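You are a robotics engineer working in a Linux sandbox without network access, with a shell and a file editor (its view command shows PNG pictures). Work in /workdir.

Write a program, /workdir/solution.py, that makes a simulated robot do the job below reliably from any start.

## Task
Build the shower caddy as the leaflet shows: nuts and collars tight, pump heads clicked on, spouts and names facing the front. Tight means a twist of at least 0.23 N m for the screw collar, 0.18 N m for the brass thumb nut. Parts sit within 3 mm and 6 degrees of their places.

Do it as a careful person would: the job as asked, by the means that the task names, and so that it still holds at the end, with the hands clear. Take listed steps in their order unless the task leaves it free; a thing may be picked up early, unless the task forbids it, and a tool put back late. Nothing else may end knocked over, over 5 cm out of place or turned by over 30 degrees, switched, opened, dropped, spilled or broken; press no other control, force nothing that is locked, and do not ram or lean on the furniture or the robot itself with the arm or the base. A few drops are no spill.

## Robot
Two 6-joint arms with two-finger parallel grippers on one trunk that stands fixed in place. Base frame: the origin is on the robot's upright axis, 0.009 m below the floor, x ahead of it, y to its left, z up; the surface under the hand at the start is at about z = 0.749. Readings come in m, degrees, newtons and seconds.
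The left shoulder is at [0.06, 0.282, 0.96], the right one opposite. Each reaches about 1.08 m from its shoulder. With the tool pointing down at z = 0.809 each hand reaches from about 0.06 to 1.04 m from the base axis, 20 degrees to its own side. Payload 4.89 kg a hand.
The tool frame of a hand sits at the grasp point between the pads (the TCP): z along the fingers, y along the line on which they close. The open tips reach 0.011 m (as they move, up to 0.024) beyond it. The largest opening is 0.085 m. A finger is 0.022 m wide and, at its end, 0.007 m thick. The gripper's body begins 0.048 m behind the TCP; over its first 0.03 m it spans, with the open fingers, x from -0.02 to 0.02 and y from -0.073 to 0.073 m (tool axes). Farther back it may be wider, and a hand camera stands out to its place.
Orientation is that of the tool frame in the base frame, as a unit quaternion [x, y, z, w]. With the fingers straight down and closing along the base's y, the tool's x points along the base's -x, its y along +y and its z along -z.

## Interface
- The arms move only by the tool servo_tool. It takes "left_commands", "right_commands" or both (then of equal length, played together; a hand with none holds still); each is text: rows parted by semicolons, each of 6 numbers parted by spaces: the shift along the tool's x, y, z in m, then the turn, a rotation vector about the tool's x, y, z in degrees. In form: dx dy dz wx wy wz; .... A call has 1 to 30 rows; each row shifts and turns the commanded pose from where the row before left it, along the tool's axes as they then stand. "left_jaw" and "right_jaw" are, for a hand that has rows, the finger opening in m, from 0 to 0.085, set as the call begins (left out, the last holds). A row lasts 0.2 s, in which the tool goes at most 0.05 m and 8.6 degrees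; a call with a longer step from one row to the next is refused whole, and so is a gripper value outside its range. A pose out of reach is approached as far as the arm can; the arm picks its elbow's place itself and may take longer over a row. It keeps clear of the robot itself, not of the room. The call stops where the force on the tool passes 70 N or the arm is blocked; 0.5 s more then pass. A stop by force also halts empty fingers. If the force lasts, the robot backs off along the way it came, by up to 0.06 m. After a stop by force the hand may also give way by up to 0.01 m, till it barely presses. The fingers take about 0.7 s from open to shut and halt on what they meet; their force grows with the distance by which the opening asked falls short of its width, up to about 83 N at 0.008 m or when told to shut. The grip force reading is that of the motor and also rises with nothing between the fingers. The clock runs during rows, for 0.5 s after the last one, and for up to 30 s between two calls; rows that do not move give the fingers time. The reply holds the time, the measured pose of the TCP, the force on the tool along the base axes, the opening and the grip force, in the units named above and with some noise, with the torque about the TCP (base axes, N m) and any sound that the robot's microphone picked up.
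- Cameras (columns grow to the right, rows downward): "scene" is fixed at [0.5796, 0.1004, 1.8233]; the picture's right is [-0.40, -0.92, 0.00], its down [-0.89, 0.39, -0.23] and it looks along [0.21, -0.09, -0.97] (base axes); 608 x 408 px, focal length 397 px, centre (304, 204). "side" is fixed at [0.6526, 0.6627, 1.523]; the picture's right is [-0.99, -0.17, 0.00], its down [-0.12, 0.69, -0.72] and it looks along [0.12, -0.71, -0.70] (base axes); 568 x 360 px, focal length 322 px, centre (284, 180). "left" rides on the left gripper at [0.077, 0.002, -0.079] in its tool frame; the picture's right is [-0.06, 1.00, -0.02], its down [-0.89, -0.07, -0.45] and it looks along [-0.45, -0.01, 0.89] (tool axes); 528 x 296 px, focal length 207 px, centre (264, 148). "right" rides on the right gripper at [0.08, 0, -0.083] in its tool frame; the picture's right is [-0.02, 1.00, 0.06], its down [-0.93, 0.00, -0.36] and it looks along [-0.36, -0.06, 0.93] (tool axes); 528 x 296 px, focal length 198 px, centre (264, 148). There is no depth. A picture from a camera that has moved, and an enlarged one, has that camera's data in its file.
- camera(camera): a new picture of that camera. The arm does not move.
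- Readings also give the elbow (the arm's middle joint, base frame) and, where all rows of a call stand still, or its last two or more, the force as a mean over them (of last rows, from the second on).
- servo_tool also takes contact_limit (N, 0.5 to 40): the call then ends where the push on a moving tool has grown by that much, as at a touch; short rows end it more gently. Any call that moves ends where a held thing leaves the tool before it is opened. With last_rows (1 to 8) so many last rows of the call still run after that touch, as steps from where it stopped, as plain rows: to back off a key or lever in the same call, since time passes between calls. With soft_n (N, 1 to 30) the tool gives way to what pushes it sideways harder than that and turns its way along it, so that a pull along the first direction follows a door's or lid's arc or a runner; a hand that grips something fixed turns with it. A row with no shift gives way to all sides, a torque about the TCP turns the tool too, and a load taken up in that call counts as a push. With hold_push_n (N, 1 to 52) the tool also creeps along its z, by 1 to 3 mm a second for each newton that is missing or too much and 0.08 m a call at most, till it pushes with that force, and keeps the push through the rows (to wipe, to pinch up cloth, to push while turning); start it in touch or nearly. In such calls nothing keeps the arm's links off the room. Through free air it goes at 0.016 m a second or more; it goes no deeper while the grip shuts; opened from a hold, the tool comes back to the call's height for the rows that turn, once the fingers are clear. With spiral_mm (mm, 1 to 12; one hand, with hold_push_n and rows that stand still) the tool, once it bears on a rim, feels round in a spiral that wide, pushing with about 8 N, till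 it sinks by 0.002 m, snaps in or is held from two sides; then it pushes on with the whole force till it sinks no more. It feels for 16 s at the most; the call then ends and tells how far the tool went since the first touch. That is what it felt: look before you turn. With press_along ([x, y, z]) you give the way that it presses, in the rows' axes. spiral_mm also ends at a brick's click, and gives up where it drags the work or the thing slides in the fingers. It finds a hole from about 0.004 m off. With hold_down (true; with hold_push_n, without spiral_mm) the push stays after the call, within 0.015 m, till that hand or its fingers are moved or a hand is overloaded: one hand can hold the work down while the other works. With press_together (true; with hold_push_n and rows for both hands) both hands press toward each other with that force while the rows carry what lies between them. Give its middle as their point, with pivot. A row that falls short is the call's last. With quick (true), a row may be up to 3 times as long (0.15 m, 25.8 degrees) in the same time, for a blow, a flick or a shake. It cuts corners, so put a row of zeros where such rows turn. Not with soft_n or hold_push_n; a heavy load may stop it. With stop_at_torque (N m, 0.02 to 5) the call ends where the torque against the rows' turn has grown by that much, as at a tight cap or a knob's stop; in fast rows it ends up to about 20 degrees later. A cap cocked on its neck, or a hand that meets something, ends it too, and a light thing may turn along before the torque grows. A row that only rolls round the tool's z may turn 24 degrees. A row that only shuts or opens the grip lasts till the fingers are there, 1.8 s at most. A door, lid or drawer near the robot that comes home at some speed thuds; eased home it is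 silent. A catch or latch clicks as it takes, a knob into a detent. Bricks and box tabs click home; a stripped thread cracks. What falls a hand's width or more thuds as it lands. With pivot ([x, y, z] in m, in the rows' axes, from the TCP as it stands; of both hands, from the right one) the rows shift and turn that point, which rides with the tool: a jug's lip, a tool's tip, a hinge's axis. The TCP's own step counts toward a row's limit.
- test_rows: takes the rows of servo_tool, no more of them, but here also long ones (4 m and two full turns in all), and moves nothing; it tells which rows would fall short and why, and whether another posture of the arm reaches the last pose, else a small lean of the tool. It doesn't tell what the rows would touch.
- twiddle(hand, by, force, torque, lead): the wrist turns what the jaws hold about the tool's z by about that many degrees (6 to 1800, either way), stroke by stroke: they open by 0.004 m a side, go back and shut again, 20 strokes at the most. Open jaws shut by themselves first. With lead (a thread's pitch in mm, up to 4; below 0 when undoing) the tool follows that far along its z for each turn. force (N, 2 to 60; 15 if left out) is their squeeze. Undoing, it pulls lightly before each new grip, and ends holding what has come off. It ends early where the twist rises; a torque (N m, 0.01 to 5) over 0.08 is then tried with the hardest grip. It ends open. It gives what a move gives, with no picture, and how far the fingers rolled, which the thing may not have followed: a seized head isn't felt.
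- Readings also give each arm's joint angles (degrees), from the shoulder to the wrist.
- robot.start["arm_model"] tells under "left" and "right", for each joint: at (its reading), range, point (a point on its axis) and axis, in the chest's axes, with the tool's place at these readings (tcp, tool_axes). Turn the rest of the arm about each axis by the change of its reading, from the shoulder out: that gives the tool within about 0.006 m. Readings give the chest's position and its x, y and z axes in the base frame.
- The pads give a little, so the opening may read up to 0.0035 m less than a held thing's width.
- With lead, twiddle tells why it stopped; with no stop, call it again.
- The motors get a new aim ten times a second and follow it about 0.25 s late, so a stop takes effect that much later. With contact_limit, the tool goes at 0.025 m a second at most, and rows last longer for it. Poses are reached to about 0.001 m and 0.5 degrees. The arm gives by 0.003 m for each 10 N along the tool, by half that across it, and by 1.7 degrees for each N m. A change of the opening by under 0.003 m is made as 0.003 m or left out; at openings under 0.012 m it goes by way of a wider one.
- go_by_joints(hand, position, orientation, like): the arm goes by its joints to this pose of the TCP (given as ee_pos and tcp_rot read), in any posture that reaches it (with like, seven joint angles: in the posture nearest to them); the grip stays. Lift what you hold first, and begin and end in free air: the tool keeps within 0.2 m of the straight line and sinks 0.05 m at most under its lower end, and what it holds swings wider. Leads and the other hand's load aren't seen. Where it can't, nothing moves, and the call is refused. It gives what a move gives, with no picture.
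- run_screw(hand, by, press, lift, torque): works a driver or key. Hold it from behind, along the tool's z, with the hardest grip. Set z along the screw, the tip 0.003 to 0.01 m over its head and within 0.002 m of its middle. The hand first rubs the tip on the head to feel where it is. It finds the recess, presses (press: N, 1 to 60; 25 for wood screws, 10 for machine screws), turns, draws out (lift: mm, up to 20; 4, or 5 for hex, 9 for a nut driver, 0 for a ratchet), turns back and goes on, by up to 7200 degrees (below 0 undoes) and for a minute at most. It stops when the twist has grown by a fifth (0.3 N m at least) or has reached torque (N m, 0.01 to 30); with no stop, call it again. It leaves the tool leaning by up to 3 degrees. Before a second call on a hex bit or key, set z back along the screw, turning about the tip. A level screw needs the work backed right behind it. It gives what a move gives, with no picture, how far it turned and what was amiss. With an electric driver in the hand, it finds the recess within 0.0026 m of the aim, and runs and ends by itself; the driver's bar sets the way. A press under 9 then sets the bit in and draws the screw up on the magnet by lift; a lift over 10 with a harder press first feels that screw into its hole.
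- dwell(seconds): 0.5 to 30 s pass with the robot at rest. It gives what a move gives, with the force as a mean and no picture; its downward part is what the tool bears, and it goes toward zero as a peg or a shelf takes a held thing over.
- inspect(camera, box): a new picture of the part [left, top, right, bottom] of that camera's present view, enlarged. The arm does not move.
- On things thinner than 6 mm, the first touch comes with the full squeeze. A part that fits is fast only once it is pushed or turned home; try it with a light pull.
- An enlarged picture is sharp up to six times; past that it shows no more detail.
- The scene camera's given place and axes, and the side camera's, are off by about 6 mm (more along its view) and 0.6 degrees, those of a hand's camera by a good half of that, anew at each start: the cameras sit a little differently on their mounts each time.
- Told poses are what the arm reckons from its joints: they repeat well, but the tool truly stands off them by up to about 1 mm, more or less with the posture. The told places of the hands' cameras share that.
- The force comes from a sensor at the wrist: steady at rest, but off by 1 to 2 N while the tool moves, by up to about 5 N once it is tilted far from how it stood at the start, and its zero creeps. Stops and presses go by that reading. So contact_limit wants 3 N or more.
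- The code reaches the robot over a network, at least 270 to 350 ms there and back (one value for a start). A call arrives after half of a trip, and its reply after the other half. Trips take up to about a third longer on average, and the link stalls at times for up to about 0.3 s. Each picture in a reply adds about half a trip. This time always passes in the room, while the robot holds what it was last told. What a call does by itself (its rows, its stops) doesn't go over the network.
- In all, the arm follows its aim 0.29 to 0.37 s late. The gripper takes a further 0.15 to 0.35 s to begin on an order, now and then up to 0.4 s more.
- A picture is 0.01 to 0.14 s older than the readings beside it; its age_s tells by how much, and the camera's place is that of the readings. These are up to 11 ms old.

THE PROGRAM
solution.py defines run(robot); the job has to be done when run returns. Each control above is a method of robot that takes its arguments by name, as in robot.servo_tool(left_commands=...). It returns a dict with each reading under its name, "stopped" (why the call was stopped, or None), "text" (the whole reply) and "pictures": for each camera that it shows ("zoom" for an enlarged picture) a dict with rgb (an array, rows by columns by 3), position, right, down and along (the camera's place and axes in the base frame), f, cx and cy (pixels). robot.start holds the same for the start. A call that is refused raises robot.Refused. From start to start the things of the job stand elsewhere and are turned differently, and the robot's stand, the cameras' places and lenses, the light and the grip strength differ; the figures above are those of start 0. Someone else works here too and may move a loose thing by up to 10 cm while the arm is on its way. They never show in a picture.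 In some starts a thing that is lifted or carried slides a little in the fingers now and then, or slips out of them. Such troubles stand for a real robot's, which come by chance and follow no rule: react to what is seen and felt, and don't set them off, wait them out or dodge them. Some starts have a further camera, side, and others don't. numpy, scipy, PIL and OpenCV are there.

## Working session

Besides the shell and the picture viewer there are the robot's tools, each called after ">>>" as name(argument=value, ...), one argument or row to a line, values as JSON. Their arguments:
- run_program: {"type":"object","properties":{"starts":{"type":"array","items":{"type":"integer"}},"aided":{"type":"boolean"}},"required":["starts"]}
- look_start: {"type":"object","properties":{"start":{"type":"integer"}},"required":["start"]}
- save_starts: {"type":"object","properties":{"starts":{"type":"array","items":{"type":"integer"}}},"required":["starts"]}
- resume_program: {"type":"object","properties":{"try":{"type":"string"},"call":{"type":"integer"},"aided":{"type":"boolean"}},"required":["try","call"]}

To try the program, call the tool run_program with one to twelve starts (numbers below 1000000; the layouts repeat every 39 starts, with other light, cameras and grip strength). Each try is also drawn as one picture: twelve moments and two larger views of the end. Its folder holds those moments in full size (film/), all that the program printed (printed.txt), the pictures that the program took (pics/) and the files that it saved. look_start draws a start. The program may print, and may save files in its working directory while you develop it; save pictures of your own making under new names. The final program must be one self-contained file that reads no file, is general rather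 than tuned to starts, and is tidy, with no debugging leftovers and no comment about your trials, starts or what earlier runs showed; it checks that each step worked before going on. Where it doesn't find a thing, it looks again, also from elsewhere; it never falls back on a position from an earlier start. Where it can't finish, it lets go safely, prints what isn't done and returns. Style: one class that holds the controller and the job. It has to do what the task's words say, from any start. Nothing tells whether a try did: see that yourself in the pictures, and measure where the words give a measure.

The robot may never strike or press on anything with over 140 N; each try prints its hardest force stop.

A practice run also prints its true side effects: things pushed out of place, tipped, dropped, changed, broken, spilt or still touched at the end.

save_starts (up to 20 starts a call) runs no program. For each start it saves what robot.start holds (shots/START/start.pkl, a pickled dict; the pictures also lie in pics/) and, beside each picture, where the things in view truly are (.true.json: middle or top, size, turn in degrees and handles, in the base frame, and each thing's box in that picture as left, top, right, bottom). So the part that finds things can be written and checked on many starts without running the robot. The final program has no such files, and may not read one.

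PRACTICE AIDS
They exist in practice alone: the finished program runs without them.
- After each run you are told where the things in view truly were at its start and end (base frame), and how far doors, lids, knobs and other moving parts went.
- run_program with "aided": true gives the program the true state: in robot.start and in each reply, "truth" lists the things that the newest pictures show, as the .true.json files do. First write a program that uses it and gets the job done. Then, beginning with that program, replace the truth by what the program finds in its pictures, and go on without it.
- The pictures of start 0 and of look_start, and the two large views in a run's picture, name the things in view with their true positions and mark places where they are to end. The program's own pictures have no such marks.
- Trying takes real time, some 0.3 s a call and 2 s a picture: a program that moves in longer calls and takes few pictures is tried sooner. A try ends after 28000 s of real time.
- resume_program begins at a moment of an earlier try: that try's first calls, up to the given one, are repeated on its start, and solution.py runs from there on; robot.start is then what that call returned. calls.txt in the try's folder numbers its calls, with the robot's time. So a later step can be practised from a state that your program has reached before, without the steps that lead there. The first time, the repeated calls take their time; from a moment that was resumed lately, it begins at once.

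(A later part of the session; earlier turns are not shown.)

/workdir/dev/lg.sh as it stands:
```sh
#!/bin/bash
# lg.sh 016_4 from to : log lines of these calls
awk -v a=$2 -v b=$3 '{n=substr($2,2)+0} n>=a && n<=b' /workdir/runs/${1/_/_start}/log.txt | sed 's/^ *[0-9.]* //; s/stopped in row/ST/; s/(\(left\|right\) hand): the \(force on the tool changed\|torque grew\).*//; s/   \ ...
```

>>> run_program(
  starts=[172,177,178,140,181,143,144,151],
)

```text
start 172: the program ran to its end; ended at 1609 s after 711 calls; force stops 0; side effects: none; picture: runs/038_start172/film.png
truly, at the start (base frame, m): caddy base middle [0.877, 0.099, 0.8], turned -88.0 degrees; green caddy bottle middle [0.754, 0.608, 0.796], turned 31.0 degrees; dip tube pump middle [0.923, -0.154, 0.815], turned 24.0 degrees; green name plate middle [0.831, -0.165, 0.755], turned -99.0 degrees; orange caddy bottle middle [0.88, 0.529, 0.796], turned 6.0 degrees; dip tube pump middle [0.937, -0.207, 0.815], turned 1.0 degrees; orange name plate middle [0.817, -0.247, 0.755], turned 81.0 degrees; pink caddy bottle middle [0.9, 0.428, 0.796], turned -58.0 degrees; dip tube pump middle [0.95, -0.261, 0.815], turned -147.0 degrees; pink name plate middle [0.804, -0.329, 0.755], turned -99.0 degrees; lock plate middle [0.749, 0.139, 0.75], turned -74.0 degrees; white drip tray middle [0.665, 0.079, 0.744], turned -92.0 degrees; screw collar middle [0.741, -0.095, 0.742], turned -131.0 degrees; pump head middle [0.694, -0.197, 0.744], turned 103.0 degrees; screw collar middle [0.659, 0.294, 0.742], turned 69.0 degrees; pump head middle [0.662, 0.485, 0.744], turned 5.0 degrees
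truly, at the end (base frame, m): caddy base middle [0.876, 0.097, 0.8], turned -88.0 degrees; green caddy bottle middle [0.902, 0.168, 0.803], turned 1.0 degrees; dip tube pump middle [0.902, 0.168, 0.831], turned 35.0 degrees; green name plate middle [0.816, 0.164, 0.756], turned -87.0 degrees; orange caddy bottle middle [0.904, 0.098, 0.803], turned 2.0 degrees; dip tube pump middle [0.905, 0.097, 0.831], turned -13.0 degrees; orange name plate middle [0.818, 0.094, 0.756], turned -88.0 degrees; pink caddy bottle middle [0.907, 0.028, 0.803], turned -89.0 degrees; dip tube pump middle [0.906, 0.028, 0.831], turned -139.0 degrees; pink name plate middle [0.821, 0.026, 0.756], turned -88.0 degrees; lock plate middle [0.905, 0.097, 0.844], turned -88.0 degrees; white drip tray middle [0.851, 0.097, 0.751], turned -88.0 degrees; screw collar middle [0.907, 0.028, 0.863], turned -135.0 degrees; pump head middle [0.89, 0.028, 0.9], turned -89.0 degrees; screw collar middle [0.904, 0.098, 0.863], turned 35.0 degrees; pump head middle [0.889, 0.097, 0.9], turned -87.0 degrees
Mishap: the tray has slipped out of the fingers
Mishap: the nut is not where it should be
The caddy is built.

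start 177: the program ran to its end; ended at 1780 s after 791 calls; force stops 0; side effects: none; picture: runs/038_start177/film.png
truly, at the start (base frame, m): caddy base middle [1.005, 0.101, 0.792], turned 92.0 degrees; green caddy bottle middle [0.654, 0.506, 0.789], turned 180.0 degrees; dip tube pump middle [0.923, -0.129, 0.806], turned 120.0 degrees; green name plate middle [0.858, -0.323, 0.75], turned -81.0 degrees; orange caddy bottle middle [0.84, 0.517, 0.789], turned 70.0 degrees; dip tube pump middle [0.938, -0.178, 0.806], turned -74.0 degrees; orange name plate middle [0.835, -0.17, 0.75], turned 99.0 degrees; pink caddy bottle middle [0.958, 0.449, 0.789], turned 57.0 degrees; dip tube pump middle [0.952, -0.228, 0.806], turned 172.0 degrees; pink name plate middle [0.846, -0.247, 0.75], turned 99.0 degrees; lock plate middle [0.808, 0.004, 0.746], turned 91.0 degrees; white drip tray middle [0.704, 0.111, 0.74], turned 90.0 degrees; screw collar middle [0.868, 0.342, 0.739], turned -112.0 degrees; pump head middle [0.777, 0.24, 0.741], turned -90.0 degrees; screw collar middle [0.779, 0.362, 0.739], turned -111.0 degrees; pump head middle [0.923, 0.397, 0.741], turned -147.0 degrees
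truly, at the end (base frame, m): caddy base middle [0.7, 0.181, 0.792], turned -91.0 degrees; green caddy bottle middle [0.727, 0.246, 0.795], turned -180.0 degrees; dip tube pump middle [0.727, 0.246, 0.821], turned 169.0 degrees; green name plate middle [0.646, 0.247, 0.751], turned -90.0 degrees; orange caddy bottle middle [0.725, 0.181, 0.795], turned 90.0 degrees; dip tube pump middle [0.725, 0.181, 0.821], turned -27.0 degrees; orange name plate middle [0.646, 0.182, 0.751], turned -91.0 degrees; pink caddy bottle middle [0.725, 0.116, 0.795], turned 88.0 degrees; dip tube pump middle [0.725, 0.116, 0.821], turned -170.0 degrees; pink name plate middle [0.645, 0.118, 0.751], turned -91.0 degrees; lock plate middle [0.725, 0.182, 0.833], turned 89.0 degrees; white drip tray middle [0.677, 0.182, 0.746], turned 90.0 degrees; screw collar middle [0.725, 0.181, 0.851], turned 82.0 degrees; pump head middle [0.71, 0.181, 0.886], turned -91.0 degrees; screw collar middle [0.727, 0.246, 0.851], turned 110.0 degrees; pump head middle [0.712, 0.246, 0.886], turned -91.0 degrees
Mishap: the head has slipped out of the fingers
Mishap: the tray is not where it should be
The caddy is built.

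start 178: the program ran to its end; ended at 1598 s after 677 calls; force stops 0; side effects: none; picture: runs/038_start178/film.png
truly, at the start (base frame, m): caddy base middle [0.904, -0.027, 0.808], turned -85.0 degrees; green caddy bottle middle [0.847, 0.265, 0.804], turned -4.0 degrees; dip tube pump middle [0.875, -0.252, 0.823], turned 88.0 degrees; green name plate middle [0.763, -0.348, 0.761], turned 75.0 degrees; orange caddy bottle middle [1.006, 0.228, 0.804], turned -12.0 degrees; dip tube pump middle [0.885, -0.309, 0.823], turned -134.0 degrees; orange name plate middle [0.719, -0.514, 0.761], turned 75.0 degrees; pink caddy bottle middle [0.74, 0.387, 0.804], turned 130.0 degrees; dip tube pump middle [0.895, -0.365, 0.823], turned 140.0 degrees; pink name plate middle [0.741, -0.431, 0.761], turned 75.0 degrees; lock plate middle [0.751, -0.095, 0.755], turned -84.0 degrees; white drip tray middle [0.652, -0.1, 0.75], turned -84.0 degrees; screw collar middle [0.894, 0.318, 0.748], turned -104.0 degrees; pump head middle [0.628, 0.075, 0.75], turned -126.0 degrees; screw collar middle [0.871, 0.158, 0.748], turned -49.0 degrees; pump head middle [0.783, 0.318, 0.75], turned -119.0 degrees
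truly, at the end (base frame, m): caddy base middle [0.869, -0.041, 0.808], turned -79.0 degrees; green caddy bottle middle [0.883, 0.036, 0.811], turned 11.0 degrees; dip tube pump middle [0.883, 0.037, 0.84], turned 109.0 degrees; green name plate middle [0.796, 0.019, 0.762], turned -79.0 degrees; orange caddy bottle middle [0.898, -0.035, 0.811], turned 10.0 degrees; dip tube pump middle [0.897, -0.035, 0.84], turned -104.0 degrees; orange name plate middle [0.81, -0.052, 0.762], turned -79.0 degrees; pink caddy bottle middle [0.912, -0.106, 0.811], turned 102.0 degrees; dip tube pump middle [0.911, -0.106, 0.84], turned -167.0 degrees; pink name plate middle [0.824, -0.124, 0.762], turned -78.0 degrees; lock plate middle [0.898, -0.036, 0.853], turned -79.0 degrees; white drip tray middle [0.844, -0.045, 0.757], turned -79.0 degrees; screw collar middle [0.883, 0.036, 0.873], turned -70.0 degrees; pump head middle [0.895, -0.109, 0.912], turned -79.0 degrees; screw collar middle [0.912, -0.106, 0.873], turned 35.0 degrees; pump head middle [0.866, 0.033, 0.912], turned -78.0 degrees
Mishap: the tray is not where it should be
The caddy is built.

start 140: the program ran to its end; ended at 1720 s after 697 calls; force stops 0; side effects: none; picture: runs/038_start140/film.png
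truly, at the start (base frame, m): caddy base middle [0.968, -0.118, 0.81], turned -82.0 degrees; green caddy bottle middle [1.02, 0.426, 0.806], turned -66.0 degrees; dip tube pump middle [0.938, -0.338, 0.825], turned 168.0 degrees; green name plate middle [0.789, -0.29, 0.762], turned -89.0 degrees; orange caddy bottle middle [0.936, 0.301, 0.806], turned -139.0 degrees; dip tube pump middle [0.913, -0.39, 0.825], turned 1.0 degrees; orange name plate middle [0.793, -0.466, 0.762], turned -89.0 degrees; pink caddy bottle middle [0.969, 0.107, 0.806], turned 155.0 degrees; dip tube pump middle [0.888, -0.443, 0.825], turned -57.0 degrees; pink name plate middle [0.791, -0.378, 0.762], turned 91.0 degrees; lock plate middle [0.802, -0.088, 0.755], turned -91.0 degrees; white drip tray middle [0.728, -0.055, 0.75], turned -85.0 degrees; screw collar middle [0.85, 0.112, 0.748], turned -90.0 degrees; pump head middle [0.761, 0.134, 0.751], turned -98.0 degrees; screw collar middle [0.873, 0.166, 0.748], turned -103.0 degrees; pump head middle [0.759, 0.196, 0.751], turned -140.0 degrees
truly, at the end (base frame, m): caddy base middle [0.928, -0.123, 0.81], turned -90.0 degrees; green caddy bottle middle [0.957, -0.048, 0.813], turned -90.0 degrees; dip tube pump middle [0.957, -0.048, 0.842], turned -169.0 degrees; green name plate middle [0.866, -0.048, 0.763], turned -90.0 degrees; orange caddy bottle middle [0.958, -0.123, 0.813], turned -180.0 degrees; dip tube pump middle [0.958, -0.122, 0.842], turned 46.0 degrees; orange name plate middle [0.866, -0.124, 0.763], turned -89.0 degrees; pink caddy bottle middle [0.958, -0.197, 0.813], turned 89.0 degrees; dip tube pump middle [0.958, -0.196, 0.842], turned -25.0 degrees; pink name plate middle [0.867, -0.197, 0.763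], turned -89.0 degrees; lock plate middle [0.958, -0.123, 0.856], turned -90.0 degrees; white drip tray middle [0.901, -0.123, 0.757], turned -90.0 degrees; screw collar middle [0.958, -0.123, 0.877], turned 97.0 degrees; pump head middle [0.941, -0.122, 0.916], turned -90.0 degrees; screw collar middle [0.957, -0.048, 0.877], turned 80.0 degrees; pump head middle [0.941, -0.196, 0.916], turned -91.0 degrees
The caddy is built.

start 181: the program ran to its end; ended at 1465 s after 689 calls; force stops 0; side effects: none; picture: runs/038_start181/film.png
truly, at the start (base frame, m): caddy base middle [0.957, 0.161, 0.792], turned -92.0 degrees; green caddy bottle middle [0.864, 0.542, 0.789], turned 40.0 degrees; dip tube pump middle [0.926, -0.162, 0.806], turned -120.0 degrees; green name plate middle [0.799, -0.166, 0.751], turned -84.0 degrees; orange caddy bottle middle [0.879, 0.367, 0.789], turned -38.0 degrees; dip tube pump middle [0.911, -0.211, 0.806], turned -29.0 degrees; orange name plate middle [0.807, -0.242, 0.751], turned 95.0 degrees; pink caddy bottle middle [0.965, 0.348, 0.789], turned -171.0 degrees; dip tube pump middle [0.897, -0.26, 0.806], turned -39.0 degrees; pink name plate middle [0.815, -0.319, 0.751], turned -84.0 degrees; lock plate middle [0.81, 0.027, 0.748], turned 94.0 degrees; white drip tray middle [0.7, 0.106, 0.74], turned -84.0 degrees; screw collar middle [0.822, 0.247, 0.739], turned -97.0 degrees; pump head middle [0.753, 0.307, 0.741], turned -89.0 degrees; screw collar middle [0.741, -0.249, 0.739], turned -121.0 degrees; pump head middle [0.651, 0.37, 0.741], turned -92.0 degrees
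truly, at the end (base frame, m): caddy base middle [0.702, 0.101, 0.792], turned -86.0 degrees; green caddy bottle middle [0.724, 0.167, 0.796], turned 3.0 degrees; dip tube pump middle [0.724, 0.167, 0.821], turned -86.0 degrees; green name plate middle [0.644, 0.162, 0.752], turned -86.0 degrees; orange caddy bottle middle [0.727, 0.103, 0.796], turned 4.0 degrees; dip tube pump middle [0.728, 0.103, 0.821], turned 15.0 degrees; orange name plate middle [0.648, 0.097, 0.752], turned -86.0 degrees; pink caddy bottle middle [0.732, 0.037, 0.796], turned -176.0 degrees; dip tube pump middle [0.732, 0.037, 0.821], turned 13.0 degrees; pink name plate middle [0.652, 0.032, 0.752], turned -86.0 degrees; lock plate middle [0.728, 0.102, 0.833], turned 94.0 degrees; white drip tray middle [0.679, 0.099, 0.747], turned -86.0 degrees; screw collar middle [0.727, 0.103, 0.851], turned -65.0 degrees; pump head middle [0.717, 0.036, 0.886], turned -87.0 degrees; screw collar middle [0.732, 0.037, 0.851], turned -78.0 degrees; pump head middle [0.713, 0.102, 0.886], turned -85.0 degrees
The caddy is built.

start 143: the program ran to its end; ended at 1621 s after 712 calls; force stops 0; side effects: none; picture: runs/038_start143/film.png
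truly, at the start (base frame, m): caddy base middle [0.841, -0.042, 0.812], turned -97.0 degrees; green caddy bottle middle [0.774, 0.447, 0.808], turned 105.0 degrees; dip tube pump middle [0.835, -0.256, 0.827], turned 97.0 degrees; green name plate middle [0.718, -0.258, 0.766], turned -94.0 degrees; orange caddy bottle middle [1.021, 0.404, 0.808], turned -143.0 degrees; dip tube pump middle [0.852, -0.309, 0.827], turned 26.0 degrees; orange name plate middle [0.712, -0.341, 0.766], turned 86.0 degrees; pink caddy bottle middle [0.878, 0.157, 0.808], turned 0.0 degrees; dip tube pump middle [0.869, -0.362, 0.827], turned -25.0 degrees; pink name plate middle [0.706, -0.425, 0.766], turned -94.0 degrees; lock plate middle [0.713, -0.002, 0.762], turned -99.0 degrees; white drip tray middle [0.632, -0.103, 0.755], turned -89.0 degrees; screw collar middle [0.617, -0.335, 0.754], turned -68.0 degrees; pump head middle [0.725, 0.186, 0.756], turned 7.0 degrees; screw collar middle [0.875, 0.312, 0.754], turned -58.0 degrees; pump head middle [0.732, 0.264, 0.756], turned -106.0 degrees
truly, at the end (base frame, m): caddy base middle [0.841, -0.041, 0.812], turned -97.0 degrees; green caddy bottle middle [0.876, 0.026, 0.815], turned 83.0 degrees; dip tube pump middle [0.876, 0.026, 0.843], turned 121.0 degrees; green name plate middle [0.718, -0.258, 0.766], turned -94.0 degrees; orange caddy bottle middle [0.869, -0.045, 0.815], turned 172.0 degrees; dip tube pump middle [0.869, -0.045, 0.843], turned 58.0 degrees; orange name plate middle [0.712, -0.341, 0.766], turned 86.0 degrees; pink caddy bottle middle [0.86, -0.115, 0.815], turned -9.0 degrees; dip tube pump middle [0.86, -0.115, 0.843], turned 6.0 degrees; pink name plate middle [0.706, -0.425, 0.766],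 turned -94.0 degrees; lock plate middle [0.869, -0.044, 0.856], turned -97.0 degrees; white drip tray middle [0.815, -0.038, 0.762], turned -97.0 degrees; screw collar middle [0.86, -0.115, 0.876], turned 50.0 degrees; pump head middle [0.853, -0.043, 0.913], turned -96.0 degrees; screw collar middle [0.876, 0.026, 0.876], turned 20.0 degrees; pump head middle [0.86, 0.027, 0.914], turned -96.0 degrees
Mishap: the head has slipped out of the fingers
Mishap: no hand can get at the head
Mishap: no hand can get at the head
Mishap: no hand can get at the head
Mishap: no hand can get at the head
Mishap: no hand can get at the head
Mishap: no hand can get at the head
Not done: head, green name, orange name, pink name

start 144: the program ran to its end; ended at 1657 s after 768 calls; force stops 0; side effects: none; picture: runs/038_start144/film.png
truly, at the start (base frame, m): caddy base middle [0.875, -0.116, 0.808], turned -88.0 degrees; green caddy bottle middle [0.915, 0.107, 0.805], turned -123.0 degrees; dip tube pump middle [0.986, -0.346, 0.824], turned -116.0 degrees; green name plate middle [0.698, -0.49, 0.761], turned 79.0 degrees; orange caddy bottle middle [0.994, 0.115, 0.805], turned -161.0 degrees; dip tube pump middle [0.941, -0.383, 0.824], turned -84.0 degrees; orange name plate middle [0.73, -0.317, 0.761], turned 79.0 degrees; pink caddy bottle middle [0.873, 0.208, 0.805], turned -20.0 degrees; dip tube pump middle [0.896, -0.42, 0.824], turned -148.0 degrees; pink name plate middle [0.714, -0.403, 0.761], turned 79.0 degrees; lock plate middle [0.737, -0.057, 0.755], turned -81.0 degrees; white drip tray middle [0.644, -0.202, 0.749], turned 86.0 degrees; screw collar middle [0.669, 0.206, 0.747], turned -74.0 degrees; pump head middle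 [0.749, 0.298, 0.75], turned 55.0 degrees; screw collar middle [0.633, -0.385, 0.747], turned -103.0 degrees; pump head middle [0.796, 0.104, 0.75], turned 57.0 degrees
truly, at the end (base frame, m): caddy base middle [0.874, -0.117, 0.808], turned -88.0 degrees; green caddy bottle middle [0.901, -0.042, 0.812], turned -88.0 degrees; dip tube pump middle [0.901, -0.041, 0.841], turned -83.0 degrees; green name plate middle [0.81, -0.044, 0.762], turned -88.0 degrees; orange caddy bottle middle [0.903, -0.115, 0.812], turned -178.0 degrees; dip tube pump middle [0.903, -0.115, 0.841], turned -51.0 degrees; orange name plate middle [0.812, -0.119, 0.762], turned -88.0 degrees; pink caddy bottle middle [0.907, -0.19, 0.812], turned -88.0 degrees; dip tube pump middle [0.907, -0.19, 0.841], turned -85.0 degrees; pink name plate middle [0.815, -0.192, 0.762], turned -88.0 degrees; lock plate middle [0.903, -0.117, 0.855], turned -88.0 degrees; white drip tray middle [0.847, -0.118, 0.756], turned 92.0 degrees; screw collar middle [0.901, -0.042, 0.876], turned 139.0 degrees; pump head middle [0.886, -0.116, 0.915], turned -87.0 degrees; screw collar middle [0.907, -0.19, 0.876], turned 149.0 degrees; pump head middle [0.89, -0.19, 0.915], turned -88.0 degrees
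Mishap: the nut sits askew
The caddy is built.

start 151: the program ran to its end; ended at 561 s after 302 calls; force stops 0; side effects: none; picture: runs/038_start151/film.png
truly, at the start (base frame, m): caddy base middle [0.871, -0.043, 0.797], turned -94.0 degrees; green caddy bottle middle [0.948, 0.231, 0.794], turned 82.0 degrees; dip tube pump middle [0.832, -0.347, 0.812], turned -113.0 degrees; green name plate middle [0.728, -0.373, 0.755], turned 84.0 degrees; orange caddy bottle middle [0.86, 0.182, 0.794], turned -150.0 degrees; dip tube pump middle [0.817, -0.397, 0.812], turned 172.0 degrees; orange name plate middle [0.738, -0.295, 0.755], turned -97.0 degrees; pink caddy bottle middle [1.051, 0.265, 0.794], turned 51.0 degrees; dip tube pump middle [0.803, -0.447, 0.812], turned 84.0 degrees; pink name plate middle [0.747, -0.218, 0.755], turned -97.0 degrees; lock plate middle [0.716, -0.029, 0.752], turned 71.0 degrees; white drip tray middle [0.636, -0.045, 0.745], turned -98.0 degrees; screw collar middle [0.625, -0.254, 0.743], turned -104.0 degrees; pump head middle [0.735, 0.162, 0.745], turned -9.0 degrees; screw collar middle [0.654, 0.186, 0.743], turned -100.0 degrees; pump head middle [0.84, 0.313, 0.745], turned -147.0 degrees
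truly, at the end (base frame, m): caddy base middle [0.836, -0.04, 0.797], turned -104.0 degrees; green caddy bottle middle [0.877, 0.018, 0.801], turned 77.0 degrees; dip tube pump middle [0.832, -0.347, 0.812], turned -113.0 degrees; green name plate middle [0.728, -0.373, 0.755], turned 84.0 degrees; orange caddy bottle middle [0.861, -0.046, 0.801], turned 166.0 degrees; dip tube pump middle [0.817, -0.397, 0.812], turned 172.0 degrees; orange name plate middle [0.738, -0.295, 0.755], turned -97.0 degrees; pink caddy bottle middle [1.052, 0.266, 0.759], turned -145.0 degrees; dip tube pump middle [0.803, -0.447, 0.812], turned 84.0 degrees; pink name plate middle [0.747, -0.218, 0.755], turned -97.0 degrees; lock plate middle [0.716, -0.029, 0.752], turned 71.0 degrees; white drip tray middle [0.812, -0.034, 0.751], turned -104.0 degrees; screw collar middle [0.625, -0.254, 0.743], turned -104.0 degrees; pump head middle [0.735, 0.162, 0.745], turned -9.0 degrees; screw collar middle [0.654, 0.186, 0.743], turned -100.0 degrees; pump head middle [0.84, 0.313, 0.745], turned -147.0 degrees
Mishap: the bottle has slipped out of the fingers
Mishap: no hand can get at the bottle
Mishap: no hand can get at the bottle
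Mishap: no hand can get at the bottle
Mishap: no hand can get at the bottle
Mishap: no hand can get at the bottle
Not done: pink bottle, plate, nut, nut, pump, pump, pump, collar, collar, collar, head, head, head, green name, orange name, pink name
```

```bash
cd /workdir/dev; for r in 143 151; do n=$(grep -m1 "slipped" ../runs/038_start$r/log.txt | grep -o '#[0-9]*' | tr -d '#'); echo == $r $n $(ls ../runs/038_start$r/ov | grep -E "pre|look" | tr -d '.pkl' | head -20); ./lg.sh 038_$r $((n-9)) $((n+1)) 200; grep EXAM ../runs/038_start$r/log.txt | head -3; done
```

```text
== 143 438 oo0476 oo0557 oo0595 oo0633 oo0671 oo0709 re0440 re0521 re0559 re0597 re0635 re0673
#429 FOLLOW [0.3 -0.1 0. ] [-0. 0. 0.]
#429 == STEP head None [-70. 28. 162.] real 1691 cpu 87
#429 HOVER head dark [747.2 308.5 745.9] h-83.8 t0.0 left tilt -15 closing 168.75 168.75 at [0. 0. 12.1] cost 24
#430 r 24 [420.2 -600.9 1099.5] F [1.4 1.1 0.2] T -0.12 0.17 -0.03 gap 41.3 0 e109 s-46
#431 l 23 left_=0.0382 [747.9 368.4 816.6] F [-0.8 -2.2 0.2] T 0.31 -0.09 0.11 gap 38.2 0 e101 s-13
#433 l 4 [742.9 309.6 815.6] F [-0.4 -1.5 -0.7] T 0.24 -0.06 0.06 gap 38.2 0 e101 s-7
#434 fit head dark 0.84 [747. 308.3 746.7] h-84.9 t0.1 moved [-0.2 0.1 0.8] [-0. -0. -1.] [434, 432]
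#435 l 4 [742.4 308.6 797.5] F [-0.3 -1.7 1. ] T 0.26 0.02 0.08 gap 38.2 0 e101 s-8
#436 l 6 conta=6 [742.4 308.6 776.8] F [-0.6 -1.5 0.8] T 0.22 -0.05 0.08 gap 38.2 0 e101 s-8
#436 feel False [0.3 -0.2 -0.2]
#437 l 1 left_=0.0144 [742.4 308.6 776.9] F [-0.3 -1.3 1. ] T 0.2 0.0 0.06 gap 23.8 53 e101 s-8
#438 l 16 [843.1 157. 888.2] F [-0.5 -1.4 -0.6] T 0.21 -0.05 0.04 gap 12.1 0 e70 s-5 ST 12 (left hand): the held thing left the tool; the commanded pose is now the measured one
#438 !!! insert RuntimeError('the head has slipped out of the fingers')
#439 l 1 left_=0.0211 [843.1 157. 888.1] F [-0.1 -1.1 -0.8] T 0.17 -0.03 0.02 gap 20.7 0 e70 s-5
1122.6 #476 EXAM head [856.9 110.4 755.8] h-13.4 t81.8 -> head 0.82 [857.2 110.8 755.6] h-14.8 t81.3 [476, 474]
1281.1 #557 EXAM head [856.8 110.6 756. ] h-14.1 t82.7 -> head 0.83 [857.4 110.6 755.5] h-14.7 t81.0 [557, 555]
1356.8 #595 EXAM head [856.8 110.6 755.8] h-14.4 t82.7 -> head 0.82 [856.7 110.8 756. ] h-14.8 t81.3 [595, 593]
== 151 109 oo0147 oo0185 oo0223 oo0261 oo0299 re0111 re0149 re0187 re0225 re0263
#100 l 4 [870.3 13.5 908.3] F [0.3 -1. -1. ] T 0.15 0.02 0.03 gap 30.0 0 e45 s5
#101 fit bottle orange 0.81 [861.6 -45.8 743.4] h-103.5 t0.1 moved [0.1 -0.2 1.9] [-0.1 0. 0.2] [99, 101]
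#101 == STEP bottle pink [70. 28. 6.] real 389 cpu 61
#101 HOVER bottle pink [1050.8 265.2 736.6] h51.2 t0.0 left tilt -40 closing 0 180 at [0. 0. 106.6] cost 21
#102 l 10 left_=0.0366 [1006. 225.1 900.7] F [0.3 0.7 -1.4] T -0.14 -0.08 -0.1 gap 37.2 0 e51 s-34
#104 l 4 [1043.5 271. 900.4] F [0.5 -0.4 -1.7] T -0.02 -0.07 -0.05 gap 37.2 0 e39 s-37
#105 fit bottle pink 0.85 [1050.1 265.2 737.4] h51.1 t0.1 moved [-0.8 -0.1 0.8] [0.1 -0. -0.1] [105, 103]
#106 l 4 [1043.4 270.8 881.5] F [0.4 0.3 -1.4] T -0.07 -0.06 -0.08 gap 37.2 0 e39 s-36
#107 l 6 conta=6 [1043. 270.6 861. ] F [0.6 0.5 -1.2] T -0.08 0.0 -0.11 gap 37.2 0 e40 s-37
#107 feel False [-0.2 0.1 -0.2]
#108 l 1 left_=0.0184 [1043. 270.6 861.1] F [0.9 0.5 -1.3] T -0.1 0.01 -0.13 gap 21.3 28 e40 s-37
#109 l 22 [947.8 193.8 886.8] F [0.5 0.3 -1.8] T -0.07 -0.04 -0.1 gap 18.5 0 e67 s-26 ST 7 (left hand): the held thing left the tool; the commanded pose is now the measured one
#109 !!! insert RuntimeError('the bottle has slipped out of the fingers')
#110 l 1 left_=0.0275 [947.7 193.5 886.8] F [0.3 0.5 -1.4] T -0.08 -0.07 -0.12 gap 27.2 0 e67 s-26
 279.4 #147 EXAM bottle [1004.6  232.3  757.6] h124.5 t89.2 -> bottle 0.80 [1004.6  231.8  758.3] h126.1 t88.9 [147, 145]
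 347.5 #185 EXAM bottle [1004.9  232.   757.1] h125.1 t89.1 -> bottle 0.80 [1004.9  231.7  758.2] h125.8 t89.0 [185, 183]
 416.5 #223 EXAM bottle [1004.4  232.   757.4] h124.9 t89.0 -> bottle 0.79 [1005.4  231.8  757.7] h125.8 t89.0 [223, 221]
```

```bash
cd /workdir; wc -l src/*.py
```

```text
   208 src/a_geometry.py
   116 src/b_parts.py
   270 src/c_vision.py
   183 src/d_plan.py
   577 src/e_look.py
   504 src/f_move.py
   247 src/g_job.py
  2105 total
```

```bash
cd /workdir; cat src/d_plan.py
```

```text
# ---------------------------------------------------------------- reach and room

CELL, MAP_CORNER, MAP_SIZE = 1.5, np.array([400, -900]), (640, 1200)
FULL_SPAN, FULL_SPIN, FULL_LEAN = 806, 170, 52
STILL, DOWN = np.eye(4), about(Y, 180)
HAND_SKIN = skin(HAND_SHAPE, 16)


def cells(points):
    index = np.clip((points[..., :2] - MAP_CORNER) / CELL + 0.5, 0, np.array(MAP_SIZE) - 1).astype(int)
    return index[..., 0], index[..., 1]


def ground_plan(corners):
    return ((corners[:, :2] - MAP_CORNER) / CELL)[:, ::-1]


def widened(chart, margin):
    size = 2 * round(margin / CELL) + 1
    return cv2.dilate(chart, cv2.getStructuringElement(cv2.MORPH_ELLIPSE, (size, size)))


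def narrowed(mask, margin):
    return 1 - widened(1 - mask, margin)


def relief(floor, things):
    """The height map of these things on the floor."""
    chart = floor.copy()
    for corners in sorted((apply(thing.pose, hull) for thing in things for hull in thing.hulls),
                          key=lambda corners: corners[:, 2].max()):
        fill(chart, [ground_plan(corners)], float(corners[:, 2].max()))
    for tray in (thing for thing in things if thing.name == "tray"):
        inside = apply(tray.pose, hulls(abs(tray.shape))[1])
        fill(chart, [ground_plan(inside)], float(inside[:, 2].min()))
    return np.maximum(chart, floor)


def underside(shape):
    """Points over the bottom and the sides of a shape."""
    x, y, a, b, z, _, r, _, _ = shape[0]
    grid = np.mgrid[-a:a + 0.1:16, -b:b + 0.1:16, :1].reshape(3, -1).T
    return np.vstack([grid + (x, y, z), skin(shape, 16)])


def headroom(chart, points):
    """How far the lowest of each set of points lies above a height map."""
    return (points[..., 2] - chart[cells(points)]).min(-1, initial=999)


def posture(hand, tools):
    """For tool poses: the arm's span, the last joint's angle, the way out from the shoulder, the arm's underside."""
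    side = HANDS[hand]
    shoulder = np.array([60, 420 * side, 960])
    wrist = tools[..., :3, 3] - 242 * tools[..., :3, 2] - shoulder
    swing = np.arctan2(wrist[..., 1], wrist[..., 0]) + side * np.arcsin(134 / np.maximum(length(wrist[..., :2]), 134))
    outward = np.stack([np.cos(swing), np.sin(swing), 0 * swing], -1)
    across = np.cross(Z, outward)
    link = unit(np.cross(tools[..., :3, 2], across))
    forearm = wrist - 100 * link + 134 * side * across
    spin = np.degrees(np.arctan2((link * tools[..., :3, 1]).sum(-1), -(link * tools[..., :3, 0]).sum(-1)))
    underside = [share * forearm - side * aside * across - 52 * Z
                 for share in (1.04, 1, 0.95, 0.89, 0.83, 0.77) for aside in range(-50, 180 if share > 0.9 else 50, 45)]
    return Record(span=length(forearm), spin=spin, outward=outward, underside=shoulder + np.stack(underside, -2))


def grasps(thing, scale):
    """All tool poses, in the thing's frame, that pinch it. Those of one family differ only by its symmetry."""
    found, outside = [], skin(thing.shape, 16)
    for hold in thing.kind.grips:
        closing, tilt = (grid.ravel() for grid in np.meshgrid(np.r_[hold.closing, hold.closing + 180], hold.tilts))
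        fingers = finger_shape(hold.width * scale + 2)
        sin, cos = abs(np.sin(np.radians(tilt))), np.cos(np.radians(tilt))
        aside = np.maximum(11 - hold.room * scale / (2 * sin + 1e-9), 0)
        depth = (hold.room * scale - (11 - aside) * sin) / cos
        on_pad = np.c_[-np.sign(tilt) * aside, 0 * tilt, tip(hold.width * scale) - depth]
        poses = (frame(hold.point * scale, hold.roll * Y) @ about(Z, closing - 90) @ about(Y, 180 + hold.flip + tilt)
                 @ frame(-on_pad))
        blinding = np.maximum(75 - distance(abs(thing.shape), apply(poses, CAMERA)), 0)
        costs = hold.cost + 0.5 * abs(tilt) + 2 * blinding
        found += [Record(pose=pose, hold=hold, point=hold.point * scale, width=hold.width * scale, closing=turn,
                         tilt=slant, cost=cost,
                         family=(*np.round(back[:3, 3], 1), slant + hold.flip, turn % (360 // thing.kind.sides)))
                  for pose, back, turn, slant, cost in zip(poses, inverse(poses), closing, tilt, costs)
                  if distance(HAND_SHAPE, apply(back, outside)).min() > 6
                  and (hold.flip % 180 == 0 or distance(fingers, apply(back, outside)).min() > 0)]
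    return found


def strain(hand, tools, opening, charts, lift):
    """A cost for each tool pose, for reach and for tight quarters; infinite where the hand cannot get there."""
    low, high = posture(hand, tools), posture(hand, moved(tools, lift * Z))
    span = np.maximum(low.span, high.span)
    cost = np.maximum(span - 770, 0) / 3 + (low.spin / 60) ** 2 + 60 * abs(tools[:, 2, 1])
    cost[(span > FULL_SPAN) | (span < 300) | (abs(low.spin) > FULL_SPIN) | (lean(tools) > FULL_LEAN)] = np.inf
    live = np.isfinite(cost)
    fingers = apply(tools[live], skin(finger_shape(opening), 6))
    body = np.concatenate([apply(tools[live], HAND_SKIN), low.underside[live]], axis=1)
    for points, margin, room, price in ((fingers, 2, 0.3, np.inf), (fingers, 5, 0.3, 12), (fingers, 10, 0.3, 4),
                                        (body, 10, 6, np.inf), (body, 20, 16, 10)):
        cost[live] += np.where(headroom(charts[margin], points) < room, price, 0)
    return cost


def such(ways, test):
    """Those picks or places whose grasp passes a test."""
    return {key: (cost, grasp) for key, (cost, grasp) in ways.items() if test(grasp)}


def pair(picks, places):
    """The cheapest plan to take a thing by one of the picks and set it down by one of the places."""
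    plans = [Record(cost=cost + places[key][0] + grasp.cost, hand=key[0], pick=grasp, place=places[key][1])
             for key, (cost, grasp) in picks.items() if key in places]
    return min(plans, key=lambda plan: plan.cost, default=None)


def glide(hand, start, goal, shares):
    """Poses on the way between two poses; the hand turns the way round that its last joint allows."""
    ends = np.array([start, goal])
    headings = heading(ends @ DOWN)
    leans = turn_between(about(Z, headings) @ DOWN, ends)
    arms = posture(hand, ends)
    wanted = np.diff(np.degrees(np.arctan2(arms.outward[:, 1], arms.outward[:, 0])) - arms.spin)[0]
    twist = wanted + wrap(headings[1] - headings[0] - wanted)
    blend = np.c_[1 - shares, shares]
    return frame(blend @ ends[:, :3, 3], blend @ leans) @ about(Z, headings[0] + shares * twist) @ DOWN


def straight(start, goal, step=40.0, turn=7.5):
    """The poses, one for each row, that lead from the start to the goal."""
    shift, rotation = goal[:3, 3] - start[:3, 3], turn_between(start, goal)
    count = int(max(length(shift) / step, length(rotation) / turn)) + 1
    shares = np.arange(1, count + 1)[:, None] / count
    return list(moved(start, shares * shift, shares * rotation))


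def eased(start, goal):
    """As straight, but with a short first and last row."""
    shift, rotation = goal[:3, 3] - start[:3, 3], turn_between(start, goal)
    if length(shift) < 12:
        return straight(start, goal)
    share = min(8 / length(shift), 0.3)
    first, last = (moved(start, part * shift, part * rotation) for part in (share, 1 - share))
    return straight(start, first) + straight(first, last) + straight(last, goal)


def steps_along(poses):
    return list(inverse(np.array(poses[:-1])) @ np.array(poses[1:]))


def station(hand, point, turn, tilt):
    """A tool pose given for the left hand, mirrored for the right one."""
    return frame(np.multiply(point, (1, HANDS[hand], 1)), HANDS[hand] * turn * Z) @ about(Y, -tilt) @ DOWN


def reachable(hand, tools):
    """Tool poses drawn back toward the shoulder as far as they are out of reach."""
    arms = posture(hand, tools)
    return moved(tools, -np.maximum(arms.span - FULL_SPAN - 5, 0)[..., None] * arms.outward)


def route(hand, start, goal, room, via=()):
    """Poses that rise, cross by way of some points and stop over the goal. room(tools): how far each could sink."""
    corners = np.array([start[:3, 3], *via, goal[:3, 3]])
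    marks = np.cumsum([0, *length(np.diff(corners[:, :2], axis=0)) + 0.01])
    count = max(len(straight(start, goal)), int(marks[-1] / 40) + 1) + 1
    while length(turn_between(*np.swapaxes([glide(hand, start, goal, np.array([i, i + 1]) / count)
                                            for i in (0, count // 2, count - 1)], 0, 1))).max() > 7.5:
        count += 2
    shares = np.linspace(0, 1, 6 * count + 1)
    dense = glide(hand, start, goal, shares)
    dense[:, :2, 3] = np.transpose([np.interp(shares * marks[-1], marks, corners[:, i]) for i in (0, 1)])
    for _ in range(3):
        least = dense[:, 2, 3] - room(dense)
        least[[0, -1]] = np.maximum(least[[0, -1]], (start[2, 3], goal[2, 3]))
        least = ndimage.maximum_filter1d(least, 13)
        dense[:, 2, 3] = np.minimum(np.maximum.accumulate(least), np.maximum.accumulate(least[::-1])[::-1])
        if posture(hand, dense).span.max() < FULL_SPAN + 7:
            break
        dense = reachable(hand, dense)
    return dense[::6]
```

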